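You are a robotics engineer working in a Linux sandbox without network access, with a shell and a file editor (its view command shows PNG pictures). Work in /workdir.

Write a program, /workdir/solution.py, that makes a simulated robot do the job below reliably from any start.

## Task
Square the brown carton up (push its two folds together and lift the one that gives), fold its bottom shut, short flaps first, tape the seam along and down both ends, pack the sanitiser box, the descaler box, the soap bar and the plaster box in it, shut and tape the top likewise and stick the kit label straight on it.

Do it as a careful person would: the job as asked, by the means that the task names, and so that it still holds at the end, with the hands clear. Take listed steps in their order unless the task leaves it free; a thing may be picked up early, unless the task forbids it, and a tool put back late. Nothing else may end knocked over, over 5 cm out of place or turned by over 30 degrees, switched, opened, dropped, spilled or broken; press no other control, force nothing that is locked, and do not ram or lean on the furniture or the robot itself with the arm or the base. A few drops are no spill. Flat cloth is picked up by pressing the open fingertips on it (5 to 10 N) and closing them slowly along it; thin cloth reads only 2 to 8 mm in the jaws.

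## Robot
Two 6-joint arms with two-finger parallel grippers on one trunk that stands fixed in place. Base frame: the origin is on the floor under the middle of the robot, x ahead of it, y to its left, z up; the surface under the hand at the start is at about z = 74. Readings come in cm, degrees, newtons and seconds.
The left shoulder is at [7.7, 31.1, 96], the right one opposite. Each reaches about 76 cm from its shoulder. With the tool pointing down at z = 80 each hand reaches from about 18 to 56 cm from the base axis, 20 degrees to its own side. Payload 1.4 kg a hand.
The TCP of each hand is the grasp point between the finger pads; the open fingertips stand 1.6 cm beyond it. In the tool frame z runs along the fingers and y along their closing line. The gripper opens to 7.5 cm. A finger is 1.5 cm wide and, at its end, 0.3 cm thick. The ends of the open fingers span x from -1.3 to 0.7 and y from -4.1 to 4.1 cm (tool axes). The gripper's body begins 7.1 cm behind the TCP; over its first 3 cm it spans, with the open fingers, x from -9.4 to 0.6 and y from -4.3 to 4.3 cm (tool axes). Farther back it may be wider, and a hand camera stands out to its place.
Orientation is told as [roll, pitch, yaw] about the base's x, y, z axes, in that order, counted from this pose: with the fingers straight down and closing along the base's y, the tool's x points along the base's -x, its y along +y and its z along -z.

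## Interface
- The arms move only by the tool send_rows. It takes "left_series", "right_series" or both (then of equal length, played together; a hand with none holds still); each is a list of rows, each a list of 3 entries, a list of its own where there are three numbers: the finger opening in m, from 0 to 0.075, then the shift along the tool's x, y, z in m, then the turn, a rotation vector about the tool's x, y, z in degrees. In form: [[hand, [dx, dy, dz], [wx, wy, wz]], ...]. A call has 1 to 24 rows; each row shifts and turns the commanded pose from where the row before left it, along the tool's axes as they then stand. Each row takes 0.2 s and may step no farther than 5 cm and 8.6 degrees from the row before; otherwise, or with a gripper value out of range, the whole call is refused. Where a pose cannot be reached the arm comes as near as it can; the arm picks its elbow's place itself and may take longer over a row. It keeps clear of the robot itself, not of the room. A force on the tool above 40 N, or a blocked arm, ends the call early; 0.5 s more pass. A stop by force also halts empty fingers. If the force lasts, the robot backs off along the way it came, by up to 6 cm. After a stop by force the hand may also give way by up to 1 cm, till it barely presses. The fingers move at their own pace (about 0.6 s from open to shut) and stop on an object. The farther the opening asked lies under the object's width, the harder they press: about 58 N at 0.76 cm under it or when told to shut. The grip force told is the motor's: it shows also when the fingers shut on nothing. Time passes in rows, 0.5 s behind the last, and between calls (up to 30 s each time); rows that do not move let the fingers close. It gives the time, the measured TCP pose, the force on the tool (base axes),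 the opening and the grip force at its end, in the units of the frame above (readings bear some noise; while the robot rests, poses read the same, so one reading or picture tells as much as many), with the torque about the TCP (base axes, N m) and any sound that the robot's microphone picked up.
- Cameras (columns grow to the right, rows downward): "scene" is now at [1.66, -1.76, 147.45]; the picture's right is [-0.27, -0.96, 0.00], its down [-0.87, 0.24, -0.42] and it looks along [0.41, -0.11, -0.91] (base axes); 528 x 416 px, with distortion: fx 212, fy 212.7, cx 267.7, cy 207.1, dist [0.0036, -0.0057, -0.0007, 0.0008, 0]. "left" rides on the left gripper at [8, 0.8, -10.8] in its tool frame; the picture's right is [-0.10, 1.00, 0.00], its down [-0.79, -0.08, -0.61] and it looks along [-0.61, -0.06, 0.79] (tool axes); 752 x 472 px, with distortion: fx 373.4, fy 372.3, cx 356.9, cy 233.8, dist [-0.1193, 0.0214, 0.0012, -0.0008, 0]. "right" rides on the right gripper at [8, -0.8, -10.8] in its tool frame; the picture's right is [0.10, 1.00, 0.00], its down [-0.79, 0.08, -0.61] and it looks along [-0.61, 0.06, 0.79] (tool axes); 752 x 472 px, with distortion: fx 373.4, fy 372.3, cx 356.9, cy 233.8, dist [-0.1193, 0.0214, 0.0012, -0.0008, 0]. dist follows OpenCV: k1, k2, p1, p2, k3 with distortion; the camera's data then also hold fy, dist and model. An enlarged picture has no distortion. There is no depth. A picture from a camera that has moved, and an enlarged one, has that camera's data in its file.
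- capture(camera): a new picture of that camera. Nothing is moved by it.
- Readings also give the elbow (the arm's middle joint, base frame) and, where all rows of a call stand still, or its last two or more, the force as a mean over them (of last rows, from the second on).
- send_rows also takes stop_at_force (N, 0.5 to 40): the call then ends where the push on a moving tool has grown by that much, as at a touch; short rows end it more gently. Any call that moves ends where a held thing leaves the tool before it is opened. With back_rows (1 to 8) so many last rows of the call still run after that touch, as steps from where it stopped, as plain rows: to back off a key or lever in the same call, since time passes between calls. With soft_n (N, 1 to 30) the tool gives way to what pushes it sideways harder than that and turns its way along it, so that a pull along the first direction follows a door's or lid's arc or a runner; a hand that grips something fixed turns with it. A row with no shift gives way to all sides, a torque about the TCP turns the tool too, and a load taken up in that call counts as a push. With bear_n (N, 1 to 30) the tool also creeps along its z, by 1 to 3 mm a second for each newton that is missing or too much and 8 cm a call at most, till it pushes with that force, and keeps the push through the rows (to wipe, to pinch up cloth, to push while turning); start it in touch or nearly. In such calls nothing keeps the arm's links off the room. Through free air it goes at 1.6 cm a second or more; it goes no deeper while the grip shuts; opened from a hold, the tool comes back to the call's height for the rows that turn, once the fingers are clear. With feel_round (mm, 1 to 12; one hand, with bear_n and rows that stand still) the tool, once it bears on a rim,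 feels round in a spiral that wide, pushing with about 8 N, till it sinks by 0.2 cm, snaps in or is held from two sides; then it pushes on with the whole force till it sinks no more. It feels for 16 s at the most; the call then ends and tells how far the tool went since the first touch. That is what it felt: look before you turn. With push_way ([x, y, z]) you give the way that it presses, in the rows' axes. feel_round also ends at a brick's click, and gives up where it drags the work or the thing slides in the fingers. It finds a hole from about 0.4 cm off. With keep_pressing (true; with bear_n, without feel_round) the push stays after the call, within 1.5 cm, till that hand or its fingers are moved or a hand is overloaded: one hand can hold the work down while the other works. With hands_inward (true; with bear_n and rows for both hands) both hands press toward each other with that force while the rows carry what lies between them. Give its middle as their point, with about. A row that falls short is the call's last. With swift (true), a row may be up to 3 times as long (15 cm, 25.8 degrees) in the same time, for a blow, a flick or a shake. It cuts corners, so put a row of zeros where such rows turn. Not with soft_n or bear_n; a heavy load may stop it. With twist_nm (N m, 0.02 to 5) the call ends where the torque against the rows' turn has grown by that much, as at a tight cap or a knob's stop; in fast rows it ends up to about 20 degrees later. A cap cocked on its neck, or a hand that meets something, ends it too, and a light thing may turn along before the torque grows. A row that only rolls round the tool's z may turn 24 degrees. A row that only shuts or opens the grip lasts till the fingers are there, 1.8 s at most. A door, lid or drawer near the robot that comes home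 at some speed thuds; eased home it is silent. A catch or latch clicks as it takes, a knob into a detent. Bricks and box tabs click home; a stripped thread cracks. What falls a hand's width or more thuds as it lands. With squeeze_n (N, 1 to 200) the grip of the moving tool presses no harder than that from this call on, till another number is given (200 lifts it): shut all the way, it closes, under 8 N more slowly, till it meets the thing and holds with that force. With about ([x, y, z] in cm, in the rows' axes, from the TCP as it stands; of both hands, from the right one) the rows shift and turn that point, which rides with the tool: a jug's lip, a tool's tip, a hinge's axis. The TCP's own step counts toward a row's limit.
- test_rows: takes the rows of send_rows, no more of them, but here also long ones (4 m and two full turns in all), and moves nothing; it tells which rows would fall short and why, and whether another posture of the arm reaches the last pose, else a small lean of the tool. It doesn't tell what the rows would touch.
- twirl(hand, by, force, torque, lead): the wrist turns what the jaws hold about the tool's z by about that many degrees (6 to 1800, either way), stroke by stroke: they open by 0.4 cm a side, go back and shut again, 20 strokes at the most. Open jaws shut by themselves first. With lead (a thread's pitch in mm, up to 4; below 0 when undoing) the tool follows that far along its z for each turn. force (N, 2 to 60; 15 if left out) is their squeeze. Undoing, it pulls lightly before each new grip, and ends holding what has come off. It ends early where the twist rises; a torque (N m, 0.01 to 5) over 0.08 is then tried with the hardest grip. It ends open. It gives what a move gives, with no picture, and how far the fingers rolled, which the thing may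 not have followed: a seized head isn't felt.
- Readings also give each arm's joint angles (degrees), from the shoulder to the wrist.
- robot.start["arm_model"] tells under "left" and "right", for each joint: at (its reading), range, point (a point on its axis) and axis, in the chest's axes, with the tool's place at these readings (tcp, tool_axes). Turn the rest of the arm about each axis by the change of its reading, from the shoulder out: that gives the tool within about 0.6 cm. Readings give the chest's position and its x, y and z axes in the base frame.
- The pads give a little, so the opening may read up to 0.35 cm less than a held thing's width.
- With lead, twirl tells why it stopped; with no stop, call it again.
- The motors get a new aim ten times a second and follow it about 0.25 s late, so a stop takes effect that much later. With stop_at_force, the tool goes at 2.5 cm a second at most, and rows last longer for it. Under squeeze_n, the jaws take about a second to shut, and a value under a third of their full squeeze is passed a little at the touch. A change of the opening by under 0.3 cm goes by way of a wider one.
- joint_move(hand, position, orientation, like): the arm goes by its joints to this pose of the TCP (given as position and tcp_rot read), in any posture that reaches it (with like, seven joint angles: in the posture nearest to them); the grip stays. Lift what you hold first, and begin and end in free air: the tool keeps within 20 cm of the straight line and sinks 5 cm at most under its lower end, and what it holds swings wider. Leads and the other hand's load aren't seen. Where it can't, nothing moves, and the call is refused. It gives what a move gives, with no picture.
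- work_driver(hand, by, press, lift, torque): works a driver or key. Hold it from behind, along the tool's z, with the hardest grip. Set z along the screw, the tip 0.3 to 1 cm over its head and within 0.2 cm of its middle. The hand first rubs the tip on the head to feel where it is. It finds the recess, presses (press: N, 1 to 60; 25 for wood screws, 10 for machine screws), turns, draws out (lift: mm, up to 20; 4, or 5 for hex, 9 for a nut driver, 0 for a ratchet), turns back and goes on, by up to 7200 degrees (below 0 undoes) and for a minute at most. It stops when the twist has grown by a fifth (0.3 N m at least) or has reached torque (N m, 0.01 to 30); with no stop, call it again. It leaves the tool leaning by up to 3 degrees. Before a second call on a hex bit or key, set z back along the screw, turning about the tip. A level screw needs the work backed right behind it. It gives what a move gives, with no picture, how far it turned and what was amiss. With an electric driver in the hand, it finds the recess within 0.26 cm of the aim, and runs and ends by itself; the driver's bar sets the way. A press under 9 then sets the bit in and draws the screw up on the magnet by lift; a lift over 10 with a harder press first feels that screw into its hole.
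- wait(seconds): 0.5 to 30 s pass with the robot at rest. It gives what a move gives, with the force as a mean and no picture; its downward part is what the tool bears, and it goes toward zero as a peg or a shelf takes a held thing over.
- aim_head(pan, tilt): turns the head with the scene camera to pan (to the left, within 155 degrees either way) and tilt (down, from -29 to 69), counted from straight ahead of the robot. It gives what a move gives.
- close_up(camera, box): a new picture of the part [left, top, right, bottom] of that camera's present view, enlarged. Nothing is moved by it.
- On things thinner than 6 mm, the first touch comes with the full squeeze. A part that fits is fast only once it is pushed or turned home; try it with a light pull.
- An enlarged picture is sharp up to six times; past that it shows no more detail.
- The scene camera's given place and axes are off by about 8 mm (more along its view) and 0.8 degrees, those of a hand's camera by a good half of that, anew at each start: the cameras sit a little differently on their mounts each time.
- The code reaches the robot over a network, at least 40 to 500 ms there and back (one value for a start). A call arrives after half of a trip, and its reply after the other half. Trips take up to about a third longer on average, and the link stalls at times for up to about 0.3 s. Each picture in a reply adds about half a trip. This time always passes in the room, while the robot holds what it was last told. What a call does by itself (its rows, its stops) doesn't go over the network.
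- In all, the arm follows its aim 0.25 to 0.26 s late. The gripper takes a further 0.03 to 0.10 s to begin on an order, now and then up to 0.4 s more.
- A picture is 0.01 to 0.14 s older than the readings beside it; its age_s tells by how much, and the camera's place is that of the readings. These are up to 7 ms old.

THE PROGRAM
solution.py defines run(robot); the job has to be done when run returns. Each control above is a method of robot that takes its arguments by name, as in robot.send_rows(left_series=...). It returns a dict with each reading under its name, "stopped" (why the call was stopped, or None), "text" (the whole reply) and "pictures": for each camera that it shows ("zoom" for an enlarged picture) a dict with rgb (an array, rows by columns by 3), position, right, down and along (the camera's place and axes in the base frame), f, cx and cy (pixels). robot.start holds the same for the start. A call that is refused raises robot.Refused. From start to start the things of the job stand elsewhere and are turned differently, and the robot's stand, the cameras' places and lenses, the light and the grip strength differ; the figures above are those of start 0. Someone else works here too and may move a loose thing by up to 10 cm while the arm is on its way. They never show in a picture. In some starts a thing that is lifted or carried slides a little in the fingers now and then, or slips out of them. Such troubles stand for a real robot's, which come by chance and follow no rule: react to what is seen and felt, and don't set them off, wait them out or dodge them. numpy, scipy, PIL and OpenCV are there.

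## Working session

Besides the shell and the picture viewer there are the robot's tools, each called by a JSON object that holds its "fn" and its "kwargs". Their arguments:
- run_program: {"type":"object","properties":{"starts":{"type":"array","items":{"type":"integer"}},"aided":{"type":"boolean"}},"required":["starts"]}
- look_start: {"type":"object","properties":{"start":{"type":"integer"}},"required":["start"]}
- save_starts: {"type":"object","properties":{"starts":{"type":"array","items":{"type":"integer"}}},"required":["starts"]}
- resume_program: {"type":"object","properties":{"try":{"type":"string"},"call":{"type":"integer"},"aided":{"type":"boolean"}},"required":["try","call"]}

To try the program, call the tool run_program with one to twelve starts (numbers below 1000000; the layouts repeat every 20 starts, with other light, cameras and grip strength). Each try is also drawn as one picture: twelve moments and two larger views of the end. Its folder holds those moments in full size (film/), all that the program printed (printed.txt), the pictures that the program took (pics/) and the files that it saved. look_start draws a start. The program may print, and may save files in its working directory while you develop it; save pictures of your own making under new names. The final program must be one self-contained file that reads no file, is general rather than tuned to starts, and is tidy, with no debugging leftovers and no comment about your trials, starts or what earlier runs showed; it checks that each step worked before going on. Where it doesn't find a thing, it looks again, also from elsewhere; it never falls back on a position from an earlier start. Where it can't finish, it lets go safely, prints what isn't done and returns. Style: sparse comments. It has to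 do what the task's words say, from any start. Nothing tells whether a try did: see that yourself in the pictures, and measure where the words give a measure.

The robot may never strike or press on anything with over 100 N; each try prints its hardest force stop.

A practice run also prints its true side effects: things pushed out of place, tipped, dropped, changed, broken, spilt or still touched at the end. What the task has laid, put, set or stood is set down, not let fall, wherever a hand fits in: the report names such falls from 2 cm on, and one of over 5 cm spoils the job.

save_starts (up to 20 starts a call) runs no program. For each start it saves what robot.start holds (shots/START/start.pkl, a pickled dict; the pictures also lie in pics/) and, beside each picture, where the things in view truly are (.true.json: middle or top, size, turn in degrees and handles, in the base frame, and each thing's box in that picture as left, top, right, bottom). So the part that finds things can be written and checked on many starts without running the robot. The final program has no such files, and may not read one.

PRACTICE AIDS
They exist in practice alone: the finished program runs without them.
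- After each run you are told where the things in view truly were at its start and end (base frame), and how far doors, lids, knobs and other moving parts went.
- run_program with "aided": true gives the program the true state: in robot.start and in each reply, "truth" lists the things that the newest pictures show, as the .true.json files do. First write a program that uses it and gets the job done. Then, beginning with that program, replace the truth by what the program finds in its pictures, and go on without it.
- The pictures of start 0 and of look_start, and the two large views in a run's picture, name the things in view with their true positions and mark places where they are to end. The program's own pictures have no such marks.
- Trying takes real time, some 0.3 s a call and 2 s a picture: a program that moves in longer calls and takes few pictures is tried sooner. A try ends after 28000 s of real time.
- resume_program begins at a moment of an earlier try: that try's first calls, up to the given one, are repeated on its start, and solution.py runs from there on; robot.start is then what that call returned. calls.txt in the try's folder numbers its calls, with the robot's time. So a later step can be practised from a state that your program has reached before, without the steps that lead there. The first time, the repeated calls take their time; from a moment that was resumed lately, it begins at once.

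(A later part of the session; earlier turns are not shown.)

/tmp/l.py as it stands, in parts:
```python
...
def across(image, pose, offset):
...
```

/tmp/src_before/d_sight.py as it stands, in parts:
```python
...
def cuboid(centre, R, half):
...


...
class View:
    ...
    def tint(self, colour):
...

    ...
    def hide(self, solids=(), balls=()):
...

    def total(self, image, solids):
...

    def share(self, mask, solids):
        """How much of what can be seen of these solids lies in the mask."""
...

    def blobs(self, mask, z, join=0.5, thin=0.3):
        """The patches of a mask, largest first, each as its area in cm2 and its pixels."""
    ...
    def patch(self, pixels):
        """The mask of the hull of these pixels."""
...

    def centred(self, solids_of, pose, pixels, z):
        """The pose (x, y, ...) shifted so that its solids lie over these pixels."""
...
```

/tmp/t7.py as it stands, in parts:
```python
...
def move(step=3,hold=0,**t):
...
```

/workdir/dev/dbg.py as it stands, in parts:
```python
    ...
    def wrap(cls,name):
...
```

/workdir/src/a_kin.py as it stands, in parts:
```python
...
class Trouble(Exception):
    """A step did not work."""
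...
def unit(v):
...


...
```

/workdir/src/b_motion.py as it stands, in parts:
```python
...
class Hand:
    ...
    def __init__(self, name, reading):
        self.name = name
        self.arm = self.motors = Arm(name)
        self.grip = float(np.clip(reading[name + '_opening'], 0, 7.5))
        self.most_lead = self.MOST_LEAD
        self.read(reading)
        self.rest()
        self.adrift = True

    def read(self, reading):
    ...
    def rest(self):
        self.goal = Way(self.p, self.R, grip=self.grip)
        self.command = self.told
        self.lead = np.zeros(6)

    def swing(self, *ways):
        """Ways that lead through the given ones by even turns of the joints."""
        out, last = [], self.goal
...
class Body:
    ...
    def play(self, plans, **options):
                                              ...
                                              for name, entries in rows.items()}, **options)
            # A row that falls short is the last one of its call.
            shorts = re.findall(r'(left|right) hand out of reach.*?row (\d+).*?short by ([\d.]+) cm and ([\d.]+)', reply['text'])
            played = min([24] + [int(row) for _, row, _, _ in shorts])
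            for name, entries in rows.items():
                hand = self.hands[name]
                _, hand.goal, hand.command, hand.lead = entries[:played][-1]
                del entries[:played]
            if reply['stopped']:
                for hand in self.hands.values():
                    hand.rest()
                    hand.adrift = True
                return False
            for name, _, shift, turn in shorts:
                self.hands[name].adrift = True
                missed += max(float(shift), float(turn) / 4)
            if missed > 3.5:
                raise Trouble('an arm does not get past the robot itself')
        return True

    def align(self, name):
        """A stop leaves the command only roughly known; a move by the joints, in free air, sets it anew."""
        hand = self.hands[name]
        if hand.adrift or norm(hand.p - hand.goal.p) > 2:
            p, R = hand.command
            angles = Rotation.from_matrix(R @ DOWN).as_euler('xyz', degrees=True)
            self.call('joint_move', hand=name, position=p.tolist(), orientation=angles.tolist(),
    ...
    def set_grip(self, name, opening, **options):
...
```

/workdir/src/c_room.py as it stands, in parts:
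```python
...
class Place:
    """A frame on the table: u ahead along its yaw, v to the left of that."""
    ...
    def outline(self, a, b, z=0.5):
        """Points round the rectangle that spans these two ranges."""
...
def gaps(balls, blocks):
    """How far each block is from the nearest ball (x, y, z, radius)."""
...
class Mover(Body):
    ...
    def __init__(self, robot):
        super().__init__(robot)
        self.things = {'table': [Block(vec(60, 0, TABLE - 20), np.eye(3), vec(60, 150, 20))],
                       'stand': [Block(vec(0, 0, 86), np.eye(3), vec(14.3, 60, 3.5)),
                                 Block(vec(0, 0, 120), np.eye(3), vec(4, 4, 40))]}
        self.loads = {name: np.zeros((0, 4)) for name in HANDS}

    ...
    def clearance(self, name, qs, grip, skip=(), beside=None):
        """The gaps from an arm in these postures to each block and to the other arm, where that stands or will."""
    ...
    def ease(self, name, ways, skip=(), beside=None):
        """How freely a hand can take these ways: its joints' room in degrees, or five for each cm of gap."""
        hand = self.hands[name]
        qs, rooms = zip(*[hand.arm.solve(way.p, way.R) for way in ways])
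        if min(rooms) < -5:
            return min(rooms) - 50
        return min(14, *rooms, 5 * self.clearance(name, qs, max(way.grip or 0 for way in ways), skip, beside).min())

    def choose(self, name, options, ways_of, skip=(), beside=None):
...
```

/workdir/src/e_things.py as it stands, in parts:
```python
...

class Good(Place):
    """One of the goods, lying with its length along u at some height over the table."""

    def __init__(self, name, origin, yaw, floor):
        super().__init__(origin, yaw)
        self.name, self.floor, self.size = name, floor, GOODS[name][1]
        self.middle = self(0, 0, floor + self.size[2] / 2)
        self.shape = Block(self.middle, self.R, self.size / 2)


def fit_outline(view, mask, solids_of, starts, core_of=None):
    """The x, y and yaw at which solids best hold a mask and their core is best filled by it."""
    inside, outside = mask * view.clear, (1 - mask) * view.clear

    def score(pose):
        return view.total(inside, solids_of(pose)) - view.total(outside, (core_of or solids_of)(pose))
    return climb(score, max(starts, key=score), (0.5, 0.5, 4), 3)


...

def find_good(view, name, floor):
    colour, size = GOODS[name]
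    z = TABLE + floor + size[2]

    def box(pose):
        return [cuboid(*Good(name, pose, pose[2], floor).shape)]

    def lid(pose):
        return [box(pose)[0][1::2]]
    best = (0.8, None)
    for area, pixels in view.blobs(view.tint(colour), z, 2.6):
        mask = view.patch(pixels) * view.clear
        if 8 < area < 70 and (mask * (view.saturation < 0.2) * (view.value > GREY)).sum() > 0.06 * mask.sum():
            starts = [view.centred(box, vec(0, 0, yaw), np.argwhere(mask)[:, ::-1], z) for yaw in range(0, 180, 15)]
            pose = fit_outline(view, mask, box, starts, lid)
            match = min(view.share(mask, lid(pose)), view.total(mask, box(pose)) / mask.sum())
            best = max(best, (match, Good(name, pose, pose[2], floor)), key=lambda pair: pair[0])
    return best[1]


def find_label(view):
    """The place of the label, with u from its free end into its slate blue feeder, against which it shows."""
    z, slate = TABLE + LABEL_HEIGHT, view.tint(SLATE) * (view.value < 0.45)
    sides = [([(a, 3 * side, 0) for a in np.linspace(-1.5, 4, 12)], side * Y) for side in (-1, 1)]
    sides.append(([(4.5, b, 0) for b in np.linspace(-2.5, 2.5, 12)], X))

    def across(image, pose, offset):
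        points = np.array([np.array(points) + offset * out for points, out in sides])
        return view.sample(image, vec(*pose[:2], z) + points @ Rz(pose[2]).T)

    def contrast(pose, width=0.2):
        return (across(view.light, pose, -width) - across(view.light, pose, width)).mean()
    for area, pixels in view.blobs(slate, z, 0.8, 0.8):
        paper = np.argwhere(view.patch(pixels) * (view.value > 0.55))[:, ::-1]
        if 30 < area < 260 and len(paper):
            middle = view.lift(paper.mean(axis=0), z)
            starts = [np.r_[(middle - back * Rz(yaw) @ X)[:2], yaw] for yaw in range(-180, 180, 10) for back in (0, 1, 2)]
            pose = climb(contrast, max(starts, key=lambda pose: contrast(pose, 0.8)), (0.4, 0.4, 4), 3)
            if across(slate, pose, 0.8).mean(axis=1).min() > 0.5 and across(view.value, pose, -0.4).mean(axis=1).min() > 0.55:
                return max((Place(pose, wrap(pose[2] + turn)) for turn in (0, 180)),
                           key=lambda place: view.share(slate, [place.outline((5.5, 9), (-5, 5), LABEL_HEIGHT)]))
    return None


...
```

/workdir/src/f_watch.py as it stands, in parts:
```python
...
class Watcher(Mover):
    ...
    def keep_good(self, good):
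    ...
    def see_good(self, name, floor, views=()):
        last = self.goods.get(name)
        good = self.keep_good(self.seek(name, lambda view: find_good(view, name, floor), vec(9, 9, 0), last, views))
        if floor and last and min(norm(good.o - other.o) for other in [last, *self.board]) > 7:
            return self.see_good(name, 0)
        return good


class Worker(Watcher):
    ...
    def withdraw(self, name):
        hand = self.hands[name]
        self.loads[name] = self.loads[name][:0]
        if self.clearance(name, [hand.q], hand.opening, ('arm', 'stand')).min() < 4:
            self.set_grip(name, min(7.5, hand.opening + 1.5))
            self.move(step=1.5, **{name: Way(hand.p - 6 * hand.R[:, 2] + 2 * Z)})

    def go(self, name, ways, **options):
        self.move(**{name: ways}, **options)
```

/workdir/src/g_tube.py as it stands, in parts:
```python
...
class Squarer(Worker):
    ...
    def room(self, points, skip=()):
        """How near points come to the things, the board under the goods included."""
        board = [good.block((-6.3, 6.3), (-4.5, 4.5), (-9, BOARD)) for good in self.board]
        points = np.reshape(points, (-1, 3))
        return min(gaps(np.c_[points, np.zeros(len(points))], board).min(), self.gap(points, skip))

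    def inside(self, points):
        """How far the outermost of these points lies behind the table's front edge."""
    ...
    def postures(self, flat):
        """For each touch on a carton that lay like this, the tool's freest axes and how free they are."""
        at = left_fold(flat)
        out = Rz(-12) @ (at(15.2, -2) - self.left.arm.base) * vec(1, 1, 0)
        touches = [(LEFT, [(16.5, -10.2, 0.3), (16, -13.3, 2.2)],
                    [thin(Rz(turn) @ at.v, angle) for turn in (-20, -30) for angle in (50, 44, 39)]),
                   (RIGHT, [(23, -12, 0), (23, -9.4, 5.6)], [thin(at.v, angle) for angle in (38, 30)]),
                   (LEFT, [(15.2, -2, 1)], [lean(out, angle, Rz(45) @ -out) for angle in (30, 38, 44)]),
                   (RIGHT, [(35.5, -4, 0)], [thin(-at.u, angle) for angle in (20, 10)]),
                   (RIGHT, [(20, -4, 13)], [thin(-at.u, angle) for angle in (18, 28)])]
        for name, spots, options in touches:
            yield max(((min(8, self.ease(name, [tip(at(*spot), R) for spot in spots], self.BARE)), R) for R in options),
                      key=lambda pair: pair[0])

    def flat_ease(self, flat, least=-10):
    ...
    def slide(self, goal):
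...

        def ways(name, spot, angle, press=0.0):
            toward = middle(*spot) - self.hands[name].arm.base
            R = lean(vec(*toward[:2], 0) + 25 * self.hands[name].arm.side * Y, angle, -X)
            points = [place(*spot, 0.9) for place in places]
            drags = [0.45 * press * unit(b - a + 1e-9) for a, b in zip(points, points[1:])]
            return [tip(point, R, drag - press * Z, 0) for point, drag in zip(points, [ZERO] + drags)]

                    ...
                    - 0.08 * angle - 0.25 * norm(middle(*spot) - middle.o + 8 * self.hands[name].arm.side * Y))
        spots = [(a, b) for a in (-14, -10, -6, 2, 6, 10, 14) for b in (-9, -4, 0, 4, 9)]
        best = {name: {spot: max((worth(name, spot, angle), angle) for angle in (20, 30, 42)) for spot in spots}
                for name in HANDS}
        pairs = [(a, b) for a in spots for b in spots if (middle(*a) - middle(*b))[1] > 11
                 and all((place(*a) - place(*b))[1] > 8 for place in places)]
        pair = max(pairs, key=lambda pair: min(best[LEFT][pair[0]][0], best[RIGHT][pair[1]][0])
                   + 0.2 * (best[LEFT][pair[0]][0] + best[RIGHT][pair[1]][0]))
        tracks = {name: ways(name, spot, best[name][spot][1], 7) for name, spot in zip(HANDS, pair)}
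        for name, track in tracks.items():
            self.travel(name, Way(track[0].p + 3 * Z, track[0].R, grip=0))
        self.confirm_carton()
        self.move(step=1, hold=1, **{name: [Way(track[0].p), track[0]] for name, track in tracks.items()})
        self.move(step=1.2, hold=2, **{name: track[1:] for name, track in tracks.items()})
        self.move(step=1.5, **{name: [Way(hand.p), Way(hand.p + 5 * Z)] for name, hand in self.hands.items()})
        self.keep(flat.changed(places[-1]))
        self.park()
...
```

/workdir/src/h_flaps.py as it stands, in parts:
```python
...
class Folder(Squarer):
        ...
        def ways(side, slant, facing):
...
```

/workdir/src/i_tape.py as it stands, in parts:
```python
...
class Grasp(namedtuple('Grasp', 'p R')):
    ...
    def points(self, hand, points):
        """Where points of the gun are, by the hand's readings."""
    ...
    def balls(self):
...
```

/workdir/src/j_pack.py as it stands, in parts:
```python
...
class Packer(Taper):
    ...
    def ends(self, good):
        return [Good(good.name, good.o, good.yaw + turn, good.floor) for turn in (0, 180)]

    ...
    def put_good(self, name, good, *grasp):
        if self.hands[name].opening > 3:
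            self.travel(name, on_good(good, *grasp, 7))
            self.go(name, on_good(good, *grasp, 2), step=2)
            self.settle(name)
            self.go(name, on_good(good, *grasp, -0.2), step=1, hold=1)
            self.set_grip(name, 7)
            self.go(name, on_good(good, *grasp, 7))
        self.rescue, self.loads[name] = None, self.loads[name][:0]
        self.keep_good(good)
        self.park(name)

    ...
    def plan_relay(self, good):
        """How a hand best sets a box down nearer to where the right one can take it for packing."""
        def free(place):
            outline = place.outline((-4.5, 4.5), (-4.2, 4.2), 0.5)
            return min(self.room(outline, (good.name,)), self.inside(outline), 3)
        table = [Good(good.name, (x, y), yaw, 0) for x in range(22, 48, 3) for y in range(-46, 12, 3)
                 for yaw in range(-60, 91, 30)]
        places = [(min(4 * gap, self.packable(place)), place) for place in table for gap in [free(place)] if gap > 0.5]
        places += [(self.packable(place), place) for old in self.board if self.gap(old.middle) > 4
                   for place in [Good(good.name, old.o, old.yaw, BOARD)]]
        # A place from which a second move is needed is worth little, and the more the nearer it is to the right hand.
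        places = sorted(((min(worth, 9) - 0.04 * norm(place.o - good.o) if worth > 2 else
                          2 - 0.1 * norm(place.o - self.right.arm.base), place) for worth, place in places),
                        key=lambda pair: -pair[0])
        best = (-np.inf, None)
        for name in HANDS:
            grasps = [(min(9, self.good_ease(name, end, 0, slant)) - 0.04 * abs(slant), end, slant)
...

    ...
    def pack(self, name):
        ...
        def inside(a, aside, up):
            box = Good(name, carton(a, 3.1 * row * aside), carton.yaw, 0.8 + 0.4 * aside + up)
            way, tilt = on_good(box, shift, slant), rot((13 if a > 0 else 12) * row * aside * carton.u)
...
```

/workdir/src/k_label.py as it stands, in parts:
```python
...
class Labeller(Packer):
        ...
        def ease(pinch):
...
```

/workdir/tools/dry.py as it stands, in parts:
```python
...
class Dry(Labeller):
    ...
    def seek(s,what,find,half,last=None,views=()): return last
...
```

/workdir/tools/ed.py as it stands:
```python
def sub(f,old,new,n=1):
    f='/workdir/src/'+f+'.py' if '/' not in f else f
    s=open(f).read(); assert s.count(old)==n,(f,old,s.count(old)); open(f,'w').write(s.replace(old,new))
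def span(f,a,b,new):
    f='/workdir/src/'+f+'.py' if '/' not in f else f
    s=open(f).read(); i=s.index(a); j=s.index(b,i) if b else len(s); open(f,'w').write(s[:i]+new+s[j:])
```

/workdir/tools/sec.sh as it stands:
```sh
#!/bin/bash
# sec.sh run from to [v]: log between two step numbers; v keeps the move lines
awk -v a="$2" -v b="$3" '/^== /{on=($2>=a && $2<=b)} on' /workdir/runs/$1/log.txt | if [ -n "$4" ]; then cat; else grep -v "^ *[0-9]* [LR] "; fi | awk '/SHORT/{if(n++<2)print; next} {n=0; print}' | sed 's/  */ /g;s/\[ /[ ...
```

```bash
cd /workdir; PYTHONPATH=tools python - <<'E'
from ed import *
sub('e_things','''            if across(slate, pose, 0.8).mean(axis=1).min() > 0.5 and across(view.value, pose, -0.4).mean(axis=1).min() > 0.55:
                return max((Place(pose, wrap(pose[2] + turn)) for turn in (0, 180)),
                           key=lambda place: view.share(slate, [place.outline((5.5, 9), (-5, 5), LABEL_HEIGHT)]))
''','''            label = max((Place(pose, wrap(pose[2] + turn)) for turn in (0, 180)),
                        key=lambda place: view.share(slate, [place.outline((5.5, 9), (-5, 5), LABEL_HEIGHT)]))
            pose[2] = label.yaw
            if across(slate, pose, 0.8).mean(axis=1).min() > 0.4 and across(view.value, pose, -0.4).mean(axis=1).min() > 0.55:
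                return label
''')
sub('c_room','vec(14.3, 60, 3.5)','vec(16, 60, 4.5)')
sub('c_room','''        return min(14, *rooms, 5 * self.clearance(name, qs, max(way.grip or 0 for way in ways), skip, beside).min())
''','''        grip = max(way.grip or 0 for way in ways)
        # The robot keeps the commanded pose clear of its stand, and that lies beyond a hand that presses.
        aims = [self.balls(name, hand.aim(way, q), grip) for way, q in zip(ways, qs) if way.force.any()]
        return min(14, *rooms, 5 * self.clearance(name, qs, grip, skip, beside).min(),
                   *(5 * gaps(balls, self.things['stand']) .min() for balls in aims))
'''.replace(') .min',').min'))
sub('g_tube','''(LEFT, [(16.5, -10.2, 0.3), (16, -13.3, 2.2)],
''','''(LEFT, 12, [(16.5, -10.2, 0.3), (16, -13.3, 2.2)],
''')
sub('g_tube','(RIGHT, [(23, -12, 0)','(RIGHT, 0, [(23, -12, 0)')
sub('g_tube','(LEFT, [(15.2, -2, 1)]','(LEFT, 11, [(15.2, -2, 1)]')
sub('g_tube','(RIGHT, [(35.5, -4, 0)]','(RIGHT, 0, [(35.5, -4, 0)]')
sub('g_tube','(RIGHT, [(20, -4, 13)]','(RIGHT, 0, [(20, -4, 13)]')
sub('g_tube','''        for name, spots, options in touches:
            yield max(((min(8, self.ease(name, [tip(at(*spot), R) for spot in spots], self.BARE)), R) for R in options),
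                      key=lambda pair: pair[0])
''','''        for name, press, (first, *others), options in touches:
            tracks = [[tip(at(*first), R, -press * Z)] + [tip(at(*spot), R) for spot in others] for R in options]
            yield max(((min(8, self.ease(name, track, self.BARE)), track[0].R) for track in tracks), key=lambda pair: pair[0])
''')
sub('g_tube','def ways(name, spot, angle, press=0.0):','def ways(name, spot, angle):')
sub('g_tube','drags = [0.45 * press * unit(b - a + 1e-9)','drags = [3.2 * unit(b - a + 1e-9)')
sub('g_tube','drag - press * Z, 0)','drag - 7 * Z, 0)')
sub('g_tube','best[name][spot][1], 7)','best[name][spot][1])')
sub('g_tube','''        points = np.reshape(points, (-1, 3))
        return min(gaps(np.c_[points, np.zeros(len(points))], board).min(), self.gap(points, skip))
''','''        points = np.reshape(points, (-1, 3))
        sunk = np.c_[points[:, :2], points[:, 2] - 4.5 * (points[:, 2] < TABLE + BOARD), np.zeros(len(points))]
        return min(gaps(sunk, board).min(), self.gap(points, skip))
''')
sub('b_motion','''            if reply['stopped']:
                for hand in self.hands.values():
                    hand.rest()
                    hand.adrift = True
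                return False
            for name, _, shift, turn in shorts:
                self.hands[name].adrift = True
                missed += max(float(shift), float(turn) / 4)
            if missed > 3.5:
                raise Trouble('an arm does not get past the robot itself')
        return True
''','''            for name, _, shift, turn in shorts:
                self.hands[name].adrift = True
                missed += max(float(shift), float(turn) / 4)
            if reply['stopped']:
                for hand in self.hands.values():
                    hand.rest()
                return False
            if missed > 3.5:
                for name, *_ in shorts:
                    self.hands[name].rest()
                raise Trouble('an arm does not get past the robot itself')
        return True
''')
sub('b_motion','''        self.rest()
        self.adrift = True
''','''        self.rest()
''')
sub('b_motion','''        self.lead = np.zeros(6)

''','''        self.lead = np.zeros(6)
        self.adrift = True

''')
sub('f_watch','''        if self.clearance(name, [hand.q], hand.opening, ('arm', 'stand')).min() < 4:
            self.set_grip(name, min(7.5, hand.opening + 1.5))
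            self.move(step=1.5, **{name: Way(hand.p - 6 * hand.R[:, 2] + 2 * Z)})
''','''        if self.clearance(name, [hand.q], hand.opening, ('arm', 'stand')).min() < 4:
            self.set_grip(name, min(7.5, hand.opening + 1.5))
            back = 2 * Z - 6 * hand.R[:, 2]
            if gaps(self.balls(name, hand.q, hand.opening), self.things['stand']).min() < 2.5:
                back[0] = 1.5
            self.move(step=1.5, **{name: Way(hand.p + back)})
''')
# goods that have fallen: upside down or on a side
span('e_things','class Good(Place):','def fit_outline','''class Good(Place):
    """One of the goods, lying with its length along u at some height over the table."""

    def __init__(self, name, origin, yaw, floor, size=None):
        super().__init__(origin, yaw)
        self.name, self.floor, self.size = name, floor, GOODS[name][1] if size is None else size
        self.middle = self(0, 0, floor + self.size[2] / 2)
        self.shape = Block(self.middle, self.R, self.size / 2)

    def at(self, origin, yaw, floor):
        return Good(self.name, origin, yaw, floor, self.size)


''')
span('e_things','def find_good(view','def find_label','''def find_good(view, name, floor):
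    """A box with its white print up or, less readily, one that has fallen onto its face or its side."""
    colour, flat = GOODS[name]
    z, best = TABLE + floor + flat[2], (0.8, None)
    for area, pixels in view.blobs(view.tint(colour), z, 2.6):
        mask = view.patch(pixels) * view.clear
        if not 8 < area < 75:
            continue
        printed = (mask * (view.saturation < 0.2) * (view.value > GREY)).sum() > 0.06 * mask.sum()
        for size, doubt in (flat, 0.05 * (not printed)), (flat[[0, 2, 1]], 0.06):
            def box(pose):
                return [cuboid(*Good(name, pose, pose[2], floor, size).shape)]

            def lid(pose):
                return [box(pose)[0][1::2]]
            starts = [view.centred(box, vec(0, 0, yaw), np.argwhere(mask)[:, ::-1], z) for yaw in range(0, 180, 15)]
            pose = fit_outline(view, mask, box, starts, lid)
            match = min(view.share(mask, lid(pose)), view.total(mask, box(pose)) / mask.sum())
            best = max(best, (match - doubt, Good(name, pose, pose[2], floor, size)), key=lambda pair: pair[0])
    return best[1]


''')
sub('f_watch','''        last = self.goods.get(name)
        good = self.keep_good(self.seek(name, lambda view: find_good(view, name, floor), vec(9, 9, 0), last, views))
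''','''        def find(view):
            view.hide([cuboid(*block) for block in self.things['gun']])
            return find_good(view, name, floor)
        last = self.goods.get(name)
        good = self.keep_good(self.seek(name, find, vec(9, 9, 0), last, views))
''')
sub('j_pack','Good(good.name, good.o, good.yaw + turn, good.floor)','good.at(good.o, good.yaw + turn, good.floor)')
sub('j_pack','Good(good.name, (x, y), yaw, 0)','good.at((x, y), yaw, 0)')
sub('j_pack','Good(good.name, old.o, old.yaw, BOARD)','good.at(old.o, old.yaw, BOARD)')
sub('j_pack','Good(name, carton(a, 3.1','good.at(carton(a, 3.1')
sub('j_pack','opening > 3:','opening > 2:')
E
cat src/i_tape.py; tools/sec.sh 115_start46 10 10 | cut -c1-200; tools/sec.sh 115_start50 10 10 | cut -c1-200;  tools/sec.sh 115_start56 10 10 | cut -c1-200
```

```text
# ---------------------------------------------------------------- taping

class Grasp(namedtuple('Grasp', 'p R')):
    """The tool's pose in the axes of the gun that it holds."""

    WEIGHT = 4.5 * Z

    def lying(self, place, z=0.0, load=0, grip=None):
        return Way(place(0, 0, GUN_HEIGHT + z) + place.R @ self.p, place.R @ self.R, load * self.WEIGHT,
                   load * np.cross(7 * place.u, self.WEIGHT), grip)

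    def rolling(self, roller, along, pitch, force=ZERO):
        """The way that has the roller at a point, with the gun pitched down ahead by this angle."""
        axes = frame(np.cross(along, Z), along * cos(pitch) - Z * sin(pitch))
        arm = axes @ (GUN_ROLLER - self.p)
        return Way(roller - arm, axes @ self.R, force + self.WEIGHT,
                   np.cross(arm, force) + np.cross(6 * axes[:, 0], self.WEIGHT))

    def points(self, hand, points):
        """Where points of the gun are, by the hand's readings."""
        return hand.p + (points - self.p) @ self.R @ hand.R.T

    def balls(self):
        balls = np.array([(-3.5, 0, 0, 2), (1, 0, 0, 2), (12.7, 2.6, 0, 5.6), (19, -0.5, 0, 3), (23, -2.5, 0, 2.6)])
        return np.c_[(balls[:, :3] - self.p) @ self.R, balls[:, 3]]


SHIFTING = Grasp(vec(2, 0, -0.7), lean(X, 10, -X))
TAPING = Grasp(vec(4, 0, -0.7), lean(X, 25, X))


class Taper(Folder):
    """Tapes the seam with the gun in the right hand, while the left one holds the long flaps down."""

    STEEP, SHALLOW, PUSH = 70, 44, 7.5

    def __init__(self, robot):
        super().__init__(robot)
        self.unbroken = False

    def gun_ease(self, place, grasp):
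        ways = [grasp.lying(place, z, grip=5) for z in (0, 10 if grasp is TAPING else 6)]
        return self.ease(RIGHT, ways, ('table', 'gun', 'arm'))

    def choose_rest(self):
        """A place for the gun from which it can be taken the right way round for taping."""
        zone = [self.spot.block((-14, 17), (-13, 10), (0, 9))]

        def free(place):
            outline = np.vstack([place.outline((-6.2, 7), (-1.5, 1.5), 3), place.outline((7, 24.6), (-4.6, 8), 3)])
            return min(gaps(np.c_[outline, np.zeros(len(outline))], zone).min(), self.gap(outline, ('gun', 'stand')) - 2,
                       self.inside(place(2, 0)) - 3, 3) - 0.1 * norm(place.o - self.gun.o) - 0.02 * place.yaw
        places = [Place((x, y), yaw) for x in range(26, 51, 3) for y in range(-72, -41, 3) for yaw in range(20, 101, 10)]
        return max(sorted(places, key=free)[-250:], key=lambda place: 3 * free(place) + min(
            10, self.gun_ease(place, SHIFTING), self.gun_ease(place, TAPING)))

    def take_gun(self, grasp, height):
        gun = self.gun
        self.travel(RIGHT, grasp.lying(gun, 8, grip=5))
        self.confirm(RIGHT, find_gun, gun, vec(20, 20, 0))
        self.move(right=grasp.lying(gun, 5))
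        self.settle(RIGHT)
        self.move(right=grasp.lying(gun), step=1.5)
        self.settle(RIGHT)
        self.set_grip(RIGHT, 0, squeeze_n=200)
        if not 1.7 < self.right.opening < 2.8:
            raise Trouble("the gun's handle is not in the jaws")
        del self.things['gun']
        self.loads[RIGHT] = grasp.balls()
        self.rescue = lambda: self.put_gun(grasp, gun)
        self.move(right=grasp.lying(gun, height, 1), step=1.5, hold=1)

    def put_gun(self, grasp, place):
        if self.right.opening > 1.2:
            height = np.clip(self.right.goal.p[2] - grasp.lying(place).p[2], 3, 12)
            self.travel(RIGHT, grasp.lying(place, height, 1), ('table',) * int(height < 5), step=2)
            self.move(right=grasp.lying(place, 2, 1), step=1.5)
            self.settle(RIGHT)
            self.move(right=[grasp.lying(place, 0, 1), grasp.lying(place)], step=0.7, hold=1)
            self.set_grip(RIGHT, 5)
            self.move(right=grasp.lying(place, 8))
        self.rescue, self.loads[RIGHT] = None, self.loads[RIGHT][:0]
        self.keep_gun(place)
        self.park(RIGHT)

    def shift_gun(self, place):
        self.take_gun(SHIFTING, 3)
        self.put_gun(SHIFTING, place)
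        if norm(self.see_gun().o - place.o) > 2.5 or abs(wrap(self.gun.yaw - place.yaw)) > 12:
            raise Trouble('the gun does not lie where it should')

    def ready_gun(self):
        self.park()
        if self.gun_ease(self.see_gun(), TAPING) < 4:
            self.shift_gun(self.choose_rest())

    def return_gun(self):
        self.park()
        self.see_gun()
        if norm(self.gun.o - self.home.o) > 2.5 or abs(wrap(self.gun.yaw - self.home.yaw)) > 12:
            self.shift_gun(self.home)

    def hold_flaps(self):
        """Presses both long flaps shut, one finger on each."""
        carton = self.carton

        def fingers(posture, z, force=0.0):
            a, slant = posture
            way = Rz(2 * a - 11) @ carton.u
            return tip(carton(a, 0.4, carton.top + 0.3 + z), lean(way, slant + 1.7 * z, -way), -force * Z, 6)
        # The fingertips' pads grip the card only while the fingers lean less than about 40 degrees.
        posture = max(itertools.product((-7, -6, -7.8, -5), (33, 35, 37, 39)), key=lambda posture: min(
            5, self.ease(LEFT, [fingers(posture, z) for z in (0, 3, 8)], ('carton', 'arm'))))
        self.travel(LEFT, fingers(posture, 8))
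        self.confirm_carton()
        self.move(left=fingers(posture, 6))
        self.settle(LEFT)
        self.move(left=[fingers(posture, 3, 3), fingers(posture, 0, 13)], step=1, hold=2)
        self.keep(carton.changed(flaps=enumerate([90] * 4)))

    def change_hold(self):
        """Takes the left hand out of the gun's way, to the edge of its own flap."""
        carton = self.carton

        def finger(posture, z, force=0.0):
            a, ahead, across = posture
            R = frame(ahead * carton.u - (across + 0.03 * z) * carton.v - Z, -carton.u)
            return tip(carton(a, 5, carton.top + z), R, -force * Z, 0)
        posture = max([(a, *slant) for slant in ((0.45, 0.62), (0.55, 0.62), (0.6, 0.75), (0.8, 1)) for a in (-2, -4, -6)],
                      key=lambda posture: min(5, self.ease(LEFT, [finger(posture, z) for z in (0, 3)], ('carton', 'arm'))))
        p, leaning_more = self.left.goal.p, rot(-8 * unit(np.cross(Z, self.left.goal.R[:, 2]))) @ self.left.goal.R
        self.move(left=[Way(p, leaning_more), Way(p + 2 * Z - 1.5 * carton.u), Way(p + 3 * Z + 6 * carton.v)], step=1.5)
        self.left.most_lead = Hand.MOST_LEAD
        self.move(left=[finger(posture, 3), finger(posture, 0), finger(posture, 0, 12.5)], step=1.5, hold=1)

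    def sight_gun(self):
        """The grasp as it shows: the gun droops in the jaws, which takes its roller to one side."""
        view = self.look(TAPING.points(self.right, GUN_WEB[0]), vec(10, 10, 6))
        tape = view.tint((*TAPE[:2], 0.1, 2, 9)) * np.minimum(view.saturation, 0.7)

        def contrast(grasp):
            return np.mean([sign * view.sample(tape, grasp.points(self.right, GUN_WEB + side * (2.4 - sign * by) * Z))
                            for side in (-1, 1) for sign in (-1, 1) for by in (0.15, 0.4, 0.7)])
        grasp = max((TAPING._replace(R=Ry(droop) @ TAPING.R) for droop in np.arange(-6, 16, 0.25)), key=contrast)
        if contrast(grasp) < 0.06:
            raise Trouble("the gun's tape does not show where it should")
        return grasp

    def run_tape(self):
        """Rolls a strip up the far wall, along the seam and down the near wall; tells if it sounded unbroken."""
        carton, steep, shallow, push = self.carton, self.STEEP, self.SHALLOW, self.PUSH
        u = carton.u
        self.travel(RIGHT, TAPING.rolling(carton(15.5, 0, carton.top + 2), u, steep), step=2, hold=2)
        grasp = self.sight_gun()
        self.hold_flaps()

        def roll(*stations, step=0.6, hold=0):
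            self.move(right=[grasp.rolling(carton(a, 0, carton.top + z), u, pitch, along * u + up * Z)
                             for a, z, pitch, along, up in stations], step=step, hold=hold)
            a, _, z = carton.local(grasp.points(self.right, GUN_ROLLER))
            return a, z - carton.top
        roll((14.5, -3, steep, 0, 0), (13, -4.2, steep, 0, 0), step=1.5, hold=2)
        self.settle(RIGHT)
        self.sounds = ''
        far = np.clip(roll((11.4, -4.2, steep, 0, 0), (11.4, -4.2, steep, -push, 0), step=0.5, hold=3)[0], 9, 13.5)
        far = min(far, roll((far, -1, steep, -push, 1.2), step=0.4)[0])
        for z in np.arange(-0.4, 4, 0.6):
            a, level = roll((far, z, steep, -2.5, 1), hold=1)
            if a < far - 0.8:
                break
        started = 'rip' in self.sounds
        a, level = roll((min(a, far - 2.2), level, steep, 0, -push), hold=1)
        level = np.clip(roll((min(a - 0.5, far - 4.2), level, steep, 0, -push), hold=1)[1], -1, 3.5)
        self.change_hold()
        level = np.clip(roll((far - 13, level, 55, 0, -push), (far - 20, level, shallow, 0, -push))[1], -1, 3.5)
        for a in far - np.arange(20.7, 27, 0.6):
            z = roll((a, level, shallow, 0, -3.5), hold=1)[1]
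            if z < level - 0.7:
                break
        else:
            raise Trouble('the roller has not come to the near edge')
        near, z = a - 1.2, min(z, level - 1.8)
        near = roll((near, z, shallow, 2, -1), (near, z, shallow, push, 0), hold=2)[0]
        roll((near, level - 6, shallow, push, -1.2), step=0.4, hold=2)
        unbroken = started and 'snap' not in self.sounds
        roll((near, level - 6, shallow + 10, push, -1.2), hold=1)
        roll((near - 2, level - 5, shallow + 6, 0, 0), (near - 3, 5, 60, 0, 0), step=1)
        return unbroken

    def seam_taped(self):
        """Whether the strip holds both flaps level all along the seam, and shows on the near wall."""
        carton = self.see_carton(flaps=[PORT, STARBOARD])
        fit = CartonFit(self.look(carton.middle, vec(13, 13, 8)))
        tail, length, _ = (fit.taped(carton, points) for points, _ in carton.seam(1))
        return min(carton.flaps[[PORT, STARBOARD]]) > 75 and tail[:3].all() and length.sum() >= len(length) - 1

    def tape(self):
        if self.attempt > 1 and self.unbroken and self.seam_taped():
            return
        self.unbroken = False
        self.ready_gun()
        if min(self.see_standing(flaps=[PORT, STARBOARD]).flaps[[PORT, STARBOARD]]) < 35:
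            raise Trouble('a long flap stands too high')
        gun = self.gun
        self.take_gun(TAPING, 12)
        self.unbroken = self.run_tape()
        self.move(left=[Way(self.left.goal.p), Way(self.left.goal.p + 4 * Z + 7 * self.carton.v)], step=1.5)
        self.park(LEFT)
        self.put_gun(TAPING, gun)
        if not self.seam_taped():
            raise Trouble('the strip has a gap')
        if not self.unbroken and self.attempt < 3:
            raise Trouble('the strip may not have stuck to the far wall')
== 10 tape call 266 t 555
 tape gun#57 [38.2 -53] -5 err [-0.8 0.2] 1
 tape gun#59 [34.9 -56.9] 18 err [-0.5 0] 1
 see#60 inv [44 -19 -16 90 82 49 90 50] m=0.97 err [-0.3 0 -0.1] 0.2 87.4 [89, 51, 89, 49]
 gun #62 droop 4.5 err handle [0 -0.6 0.2] centre [-0.3 -0.4 0.1] roller b -0.1 -25.0 88
 roll [13 -4.2] is [12.9 -0.1 -4.7] b 0.1 F [3 -4] C [-0.3 0.1] L [-7.6 -0.4] [-2 13]
 roll [11.4 -4.2] is [11.2 0.1 -4] b 0.0 F [9 -2] C [-0.5 0.1] L [-7.8 -0.3] [-3 16]
 312 heard: rip, rip
 roll [11.2 -1] is [10.3 0.1 -0.4] b -0.1 F [7 -5] C [-1.3 0.2] L [-8.5 -0.2] [-4 18]
 313 heard: rip
 roll [10.3 -0.4] is [10.3 0.1 1.1] b -0.1 F [5 -1] C [-0.3 0.2] L [-7.7 -0.2] [-1 13]
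 roll [10.3 0.2] is [8.1 0.4 1.4] b 0.5 F [0 -4] C [-0.3 0.2] L [-7.7 -0.2] [-2 14]
 315 heard: rip
 roll [8.1 1.4] is [7 -0.3 1.1] b -0.2 F [1 4] C [-0.3 0.2] L [-7.6 -0.2] [0 14]
 roll [6.1 1.1] is [6.6 -0.5 1.1] b -0.4 F [2 3] C [-0.3 0.2] L [-7.6 -0.2] [-2 14]
 319 heard: rip, rip, rip
 320 heard: rip, rip
 roll [-9.7 1.1] is [-9.7 -0.4 0.9] b -0.2 F [1 4] C [-0.3 -0.1] L [-2.3 4.9] [-2 17]
 roll [-10.4 0.9] is [-10.8 -0.4 0.7] b -0.1 F [1 -1] C [-0.3 -0.2] L [-2.3 4.9] [-2 17]
 roll [-11 0.9] is [-12.8 -2.1 -2.6] b -1.4 F [1 -3] C [-0.3 -0.2] L [-2.3 4.9] [-2 17]
 323 heard: rip
 roll [-12.2 -2.6] is [-10.6 -1.6 -2] b -1.2 F [-3 -3] C [-0.3 -0.2] L [-2.3 4.9] [-1 16]
 324 heard: rip
 roll [-10.6 -5.1] is [-9.6 -1 -4.6] b -0.8 F [-6 -2] C [0.6 -0.4] L [-1.6 4.7] [0 15]
 325 heard: snap
 STOP 325 stopped in row 10 (right hand): the arm was blocked; the commanded pose is now the measure
 STOP 326 stopped in row 5 (right hand): the arm was blocked; the commanded pose is now the measured
 STOP 327 stopped in row 5 (right hand): the arm was blocked; the commanded pose is now the measured
 STOP 328 stopped in row 5 (right hand): the arm was blocked; the commanded pose is now the measured
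 STOP 329 stopped in row 5 (right hand): the arm was blocked; the commanded pose is now the measured
 STOP 330 stopped in row 5 (right hand): the arm was blocked; the commanded pose is now the measured
!! tape, try 1: a move was stopped: stopped in row 5 (right hand): the arm was blocked; the commanded pose is now the measured one
 tape gun#64 [36.5 -58] 21 err [-0.7 0.1] 0
 see#65 inv [46 -19 -12 89 90 85 90 90] m=0.96 err [-0.3 -0.1 -0.1] 0.3 87.2 [90, 90, 90, 88]
 carry 0
 see#67 inv [43 -18 -23 88 90 85 90 85] m=0.96 err [-0.2 -0.1 -0.1] 0.1 87.2 [90, 90, 90, 88]
 gun #69 droop 4.7 err handle [-0.1 -0.7 0.2] centre [-0.3 -0.4 0.2] roller b -0.1 -29.0 89
 roll [13 -4.2] is [13 -0.1 -4.4] b 0.0 F [3 -2] C [-0.2 -0.4] L [-8.5 0.6] [-5 16]
 roll [11.4 -4.2] is [11.2 0 -3.8] b -0.1 F [10 -2] C [-0.4 -0.4] L [-8.7 0.6] [-5 17]
 397 heard: rip, rip
 roll [11.2 -1] is [10.6 -0.1 -0.6] b -0.1 F [8 -6] C [-0.9 -0.2] L [-9.2 0.7] [-6 19]
 roll [10.6 -0.4] is [11.1 0.3 0.8] b 0.1 F [2 -4] C [-0.2 -0.3] L [-8.5 0.6] [-3 15]
 roll [10.6 0.2] is [10.3 0.5 1.2] b 0.6 F [1 -4] C [-0.2 -0.3] L [-8.5 0.6] [-3 16]
 roll [10.6 0.8] is [8.5 0.8 1.4] b 0.8 F [0 -3] C [-0.2 -0.3] L [-8.5 0.6] [-3 15]
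 401 heard: rip
 roll [8.4 1.4] is [7.2 0.1 1.1] b 0.2 F [2 4] C [-0.2 -0.4] L [-8.4 0.6] [-3 16]
 roll [6.4 1.1] is [6.9 -0.1 1.1] b 0.1 F [2 4] C [-0.2 -0.4] L [-8.4 0.6] [-3 16]
 405 heard: rip, rip, rip
 406 heard: rip, rip
 roll [-9.4 1.1] is [-9.5 0.1 1.1] b 0.3 F [1 4] C [-0.1 -0.5] L [-2.4 5] [-2 16]
 roll [-10.1 1.1] is [-10.8 0 0.4] b 0.1 F [-1 -2] C [-0.1 -0.5] L [-2.4 5] [-1 16]
 roll [-10.7 1.1] is [-11.9 -0.6 -1] b -0.0 F [2 -3] C [-0.1 -0.6] L [-2.4 5] [-1 17]
 409 heard: rip
 roll [-11.9 -1] is [-10.2 -1.5 -0.7] b -1.0 F [-3 -3] C [0.4 -0.7] L [-2 4.8] [-1 15]
 410 heard: rip
 roll [-10.2 -4.9] is [-9.2 -1.1 -4.8] b -0.6 F [-7 -2] C [1.3 -0.7] L [-1.4 4.8] [-2 15]
 411 heard: snap
 roll [-10.2 -4.9] is [-8.5 -1.2 -4.9] b -0.8 F [-7 -4] C [2.1 -0.7] L [-0.8 4.9] [-1 15]
 roll [-13.2 5] is [-13.2 0.7 5.1] b 0.8 F [0 -6] C [2.1 -0.7] L [-0.8 4.9] [-1 14]
 see#71 inv [45 -17 -15 88 90 85 90 90] m=0.94 err [-0.3 -0.1 -0.1] -0.4 87.2 [90, 90, 90, 88]
 taped#72 True
 settle r3>5 r5>2 r3>1 r3>1 r3>2 l4>2 r5>0 r27>17 l5>2 r3>4 r5>5 r3>2 l2>2 r3>2 r2>2
== 10 tape call 277 t 622
 tape gun#59 [37.3 -48.3] 1 err [-0.7 0] 0
 tape gun#61 [31.9 -57] 18 err [-0.5 0] 1
 see#62 inv [43 -18 -25 87 85 52 90 51] m=0.96 err [-0.2 -0.1 -0.1] -0.2 87.2 [89, 51, 90, 51]
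 gun #64 droop 1.2 err handle [-0.1 -0.2 0.2] centre [-0.3 -0.2 0.1] roller b -0.1 -26.0 90
 roll [13 -4.2] is [12.7 -0.1 -4.6] b -0.3 F [4 -4] C [-0.2 0.3] L [-7.4 0.1] [-3 13]
 roll [11.4 -4.2] is [11 0.1 -3.8] b -0.3 F [9 -2] C [-0.5 0.3] L [-7.6 0.1] [-3 15]
 321 heard: rip, rip
 roll [11 -1] is [10.3 -0.1 -0.8] b -0.5 F [8 -6] C [-1.1 0.4] L [-8.2 0.2] [-5 18]
 roll [10.3 -0.4] is [10.9 0.1 0.7] b -0.2 F [3 -4] C [-0.8 0.4] L [-7.9 0.2] [0 12]
 roll [10.3 0.2] is [8.6 0.7 1.2] b 0.6 F [0 -3] C [-0.3 0.4] L [-7.4 0.2] [-1 13]
 324 heard: rip
 roll [8.1 1.2] is [7.2 0 0.9] b -0.0 F [2 3] C [-0.3 0.4] L [-7.4 0.2] [-1 14]
 roll [6.1 0.9] is [6.7 -0.1 1] b -0.4 F [2 4] C [-0.3 0.4] L [-7.4 0.2] [-2 14]
 328 heard: rip, rip, rip
 329 heard: rip, rip
 roll [-9.7 1] is [-9.7 0 1.2] b -0.1 F [1 5] C [-0.3 0] L [-2.4 5] [0 16]
 roll [-10.4 1.2] is [-11.6 -0.8 -0.5] b -0.5 F [1 -4] C [-0.3 0] L [-2.4 5] [-1 16]
 331 heard: rip
 roll [-11.6 -0.6] is [-7.5 -2.1 2.2] b -2.4 F [-1 -2] C [0.5 -0.2] L [-1.9 4.9] [-2 15]
 332 heard: snap
 roll [-7.5 -4.8] is [-1.4 -1.9 1.4] b -2.7 F [-2 1] C [0.5 -0.2] L [-1.9 4.9] [0 15]
 roll [-7.5 -4.8] is [0.1 -1.2 1.5] b -2.1 F [-1 -3] C [0.5 -0.2] L [-1.9 4.9] [-1 15]
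 334 heard: rip
 roll [-10.5 5] is [-10.6 0.6 5] b 0.6 F [-2 -6] C [0.5 -0.2] L [-1.9 4.9] [-1 15]
 337 heard: snap
 see#66 inv [44 -18 -24 87 90 85 90 85] m=0.97 err [-0.2 0 -0.1] -0.2 87.2 [90, 90, 90, 90]
 taped#67 False
!! tape, try 1: the strip has a gap
 tape gun#68 [32.2 -57.6] 22 err [-0.4 -0.1] 0
 see#69 inv [44 -18 -24 87 90 85 90 85] m=0.97 err [-0.2 0 -0.1] -0.1 87.2 [90, 90, 90, 90]
 gun #71 droop 2.8 err handle [-0.2 -0.4 0.3] centre [-0.3 -0.3 0.2] roller b -0.3 -28.0 89
 roll [13 -4.2] is [12.9 0.1 -4.6] b -0.0 F [3 -3] C [-0.2 -0.1] L [-8.6 0.7] [-5 14]
 roll [11.4 -4.2] is [11.1 0.2 -3.6] b -0.2 F [10 -2] C [-0.4 0] L [-8.8 0.8] [-4 16]
 375 heard: rip, rip
 roll [11.1 -1] is [10.4 0 -0.5] b -0.5 F [8 -5] C [-1.1 0.1] L [-9.4 0.9] [-6 19]
 roll [10.4 -0.4] is [9.7 0.7 1.1] b 0.7 F [0 -4] C [-0.3 0] L [-8.6 0.8] [-2 15]
 roll [10.4 0.2] is [7.5 0.6 1.1] b 0.5 F [-1 -5] C [-0.3 0] L [-8.6 0.8] [-2 15]
 378 heard: rip, rip
 roll [7.5 1.1] is [6.5 0 0.9] b 0.2 F [2 4] C [-0.3 0] L [-8.6 0.8] [-2 15]
 roll [6 0.9] is [6.2 -0.1 0.9] b -0.2 F [3 3] C [-0.3 0] L [-8.6 0.8] [-2 15]
 382 heard: rip, rip, rip
 383 heard: rip, rip
 roll [-9.6 0.9] is [-9.7 0.2 1.1] b 0.1 F [1 2] C [-0.2 -0.2] L [-2.5 5.1] [0 16]
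 roll [-10.3 1.1] is [-11.7 -1.3 -1.1] b -1.0 F [1 -5] C [-0.2 -0.3] L [-2.5 5] [-2 16]
 385 heard: rip
 roll [-11.5 -1.1] is [-7.1 -2.4 2.4] b -2.8 F [0 -2] C [0.6 -0.3] L [-2 5] [-1 15]
 386 heard: snap
 roll [-7.1 -4.9] is [-0.9 -1.8 1.4] b -2.3 F [-1 0] C [0.6 -0.3] L [-2 5] [-2 14]
 387 heard: rip
 roll [-7.1 -4.9] is [0.6 -1.1 1.5] b -1.8 F [-1 -4] C [0.6 -0.3] L [-2 5] [-2 15]
 388 heard: snap
 roll [-10.1 5] is [-10.2 0.6 4.9] b 0.7 F [-1 -6] C [0.6 -0.3] L [-2 5] [-1 14]
 see#73 inv [45 -18 -22 87 90 85 90 90] m=0.97 err [-0.2 0 -0.1] -0.4 87.2 [90, 90, 90, 90]
 taped#74 False
!! tape, try 2: the strip has a gap
 tape gun#75 [32.7 -58.3] 26 err [-0.5 0.1] 0
 see#76 inv [45 -18 -22 87 90 85 90 90] m=0.97 err [-0.2 0 -0.1] -0.5 87.2 [90, 90, 90, 90]
 gun #78 droop 2.5 err handle [-0.2 -0.3 0.4] centre [-0.4 -0.2 0.3] roller b -0.1 -26.0 89
 roll [13 -4.2] is [12.7 0.1 -4.7] b -0.0 F [4 -4] C [-0.2 -0.1] L [-8.4 1.2] [-3 16]
 roll [11.4 -4.2] is [11 0.1 -3.7] b -0.3 F [10 -1] C [-0.5 0] L [-8.6 1.2] [-6 17]
 431 heard: rip, rip
 roll [11 -1] is [10.4 -0.2 -0.8] b -0.5 F [8 -6] C [-1.1 0.1] L [-9.2 1.3] [-6 18]
 432 heard: rip
 roll [10.4 -0.4] is [8.9 0.9 1] b 0.8 F [0 -1] C [-0.3 0] L [-8.4 1.2] [-2 15]
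 433 heard: rip
 roll [8.2 1] is [7.3 0.1 0.8] b 0.2 F [2 4] C [-0.3 0] L [-8.4 1.2] [-3 15]
 roll [6.2 0.8] is [6.6 -0.2 0.8] b -0.1 F [3 4] C [-0.3 0] L [-8.4 1.2] [-3 16]
 436 heard: rip
 437 heard: rip, rip, rip
 438 heard: rip, rip
 roll [-9.6 0.8] is [-10.1 0.1 0.8] b 0.1 F [1 4] C [-0.2 -0.4] L [-2.5 5] [0 16]
 roll [-10.3 0.8] is [-12.7 -2.7 -4.1] b -2.2 F [1 -5] C [-0.1 -0.4] L [-2.5 5] [-1 17]
 440 heard: rip
 roll [-11.5 -4.1] is [-10.2 -0.6 -3] b -0.5 F [-5 -2] C [0.5 -0.5] L [-2.1 4.9] [-2 14]
 441 heard: rip
 roll [-10.2 -5.2] is [-9.3 -0.6 -4.6] b -0.2 F [-7 -2] C [1.4 -0.5] L [-1.4 4.9] [0 13]
 442 heard: snap
 roll [-10.2 -5.2] is [-8.9 -0.9 -5.5] b -0.5 F [-8 -6] C [1.9 -0.5] L [-1 5] [0 13]
 roll [-13.2 5] is [-13.3 0.5 4.8] b 0.7 F [-1 -6] C [1.9 -0.5] L [-1 5] [-1 13]
 see#80 inv [46 -19 -16 87 90 85 90 90] m=0.95 err [-0.2 0 -0.1] -0.4 87.2 [90, 90, 90, 90]
 taped#81 True
 settle r3>1 r3>1 r6>2 r4>0 r3>2 l4>2 r4>1 r2>2 r4>2 r2>1 l1>1 r4>2 r2>2 r3>2 r3>2 l5>1 r5>1 r1>1
== 10 tape call 265 t 687
 tape gun#57 [32.4 -62.9] 23 err [-0.7 0.2] 0
 see#58 inv [44 -19 -29 88 82 50 91 52] m=0.97 err [-0.4 0 -0.1] -0.1 87.2 [89, 50, 91, 52]
 gun #60 droop 1.5 err handle [-0.4 -0.3 0.1] centre [-0.5 -0.3 0] roller b -0.2 -29.0 90
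 roll [13 -4.2] is [12.4 0.2 -4.5] b -0.1 F [4 -4] C [-0.4 0.1] L [-7.6 0.1] [-3 12]
 roll [11.4 -4.2] is [11.1 -0.1 -4] b -0.8 F [10 -2] C [-0.7 0.2] L [-7.8 0.2] [-3 15]
 294 heard: rip
 roll [11.1 -1] is [10.3 -0.3 -1.2] b -0.7 F [8 -5] C [-1.3 0.2] L [-8.4 0.2] [-4 18]
 295 heard: rip
 roll [10.3 -0.4] is [10.8 -0.2 0.1] b -0.6 F [5 -4] C [-1.2 0.2] L [-8.3 0.2] [-1 14]
 roll [10.3 0.2] is [10.8 -0.2 0.1] b -0.6 F [3 -6] C [-1.2 0.2] L [-8.2 0.2] [-2 14]
 297 heard: rip
 roll [10.3 0.8] is [10.5 0 1.1] b -0.4 F [2 -4] C [-0.5 0.1] L [-7.6 0.2] [-1 15]
 roll [10.3 1.4] is [8.3 0.5 1.3] b 0.4 F [0 -4] C [-0.5 0.1] L [-7.6 0.2] [-1 13]
 299 heard: rip
 roll [8.1 1.3] is [7.5 0.1 1.1] b 0.1 F [2 4] C [-0.5 0.1] L [-7.6 0.2] [0 13]
 roll [6.1 1.1] is [6.7 -0.2 1.1] b -0.2 F [3 4] C [-0.5 0.1] L [-7.6 0.2] [-2 15]
 303 heard: rip, rip, rip
 304 heard: rip, rip
 roll [-9.7 1.1] is [-9.6 0.1 1.3] b -0.1 F [1 4] C [-0.4 -0.2] L [-6.4 5.1] [-1 16]
 roll [-10.4 1.3] is [-10.2 0 1.5] b -0.2 F [1 -2] C [-0.4 -0.2] L [-6.4 5] [-1 16]
 roll [-11 1.3] is [-12.3 -0.9 -0.7] b -0.5 F [1 -3] C [-0.4 -0.2] L [-6.4 5] [-2 17]
 307 heard: rip
 roll [-12.2 -0.7] is [-10.7 -1.6 -0.6] b -1.2 F [-4 -4] C [0 -0.3] L [-6.1 5] [-1 14]
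 308 heard: rip
 roll [-10.7 -4.7] is [-9.5 -1.2 -4.2] b -1.0 F [-7 -2] C [1.1 -0.1] L [-5.4 4.9] [0 14]
 309 heard: snap
 roll [-10.7 -4.7] is [-8.6 -1.9 -4.4] b -1.6 F [-5 -6] C [2.2 0.3] L [-4.8 5.1] [0 13]
 roll [-13.7 5] is [-14 0.5 5] b 0.6 F [-1 -7] C [2.2 0.3] L [-4.8 5.1] [0 14]
 STOP 318 stopped in row 1 (right hand): the held thing left the tool; the commanded pose is now the
!! tape, try 1: a move was stopped: stopped in row 1 (right hand): the held thing left the tool; the commanded pose is now the measured one
 see#62 inv [47 -19 -20 88 90 85 90 90] m=0.98 err [-0.4 0 -0.1] -0.1 87.2 [90, 90, 91, 90]
 taped#63 True
 settle r7>2 r5>2 l4>1 r4>4
```

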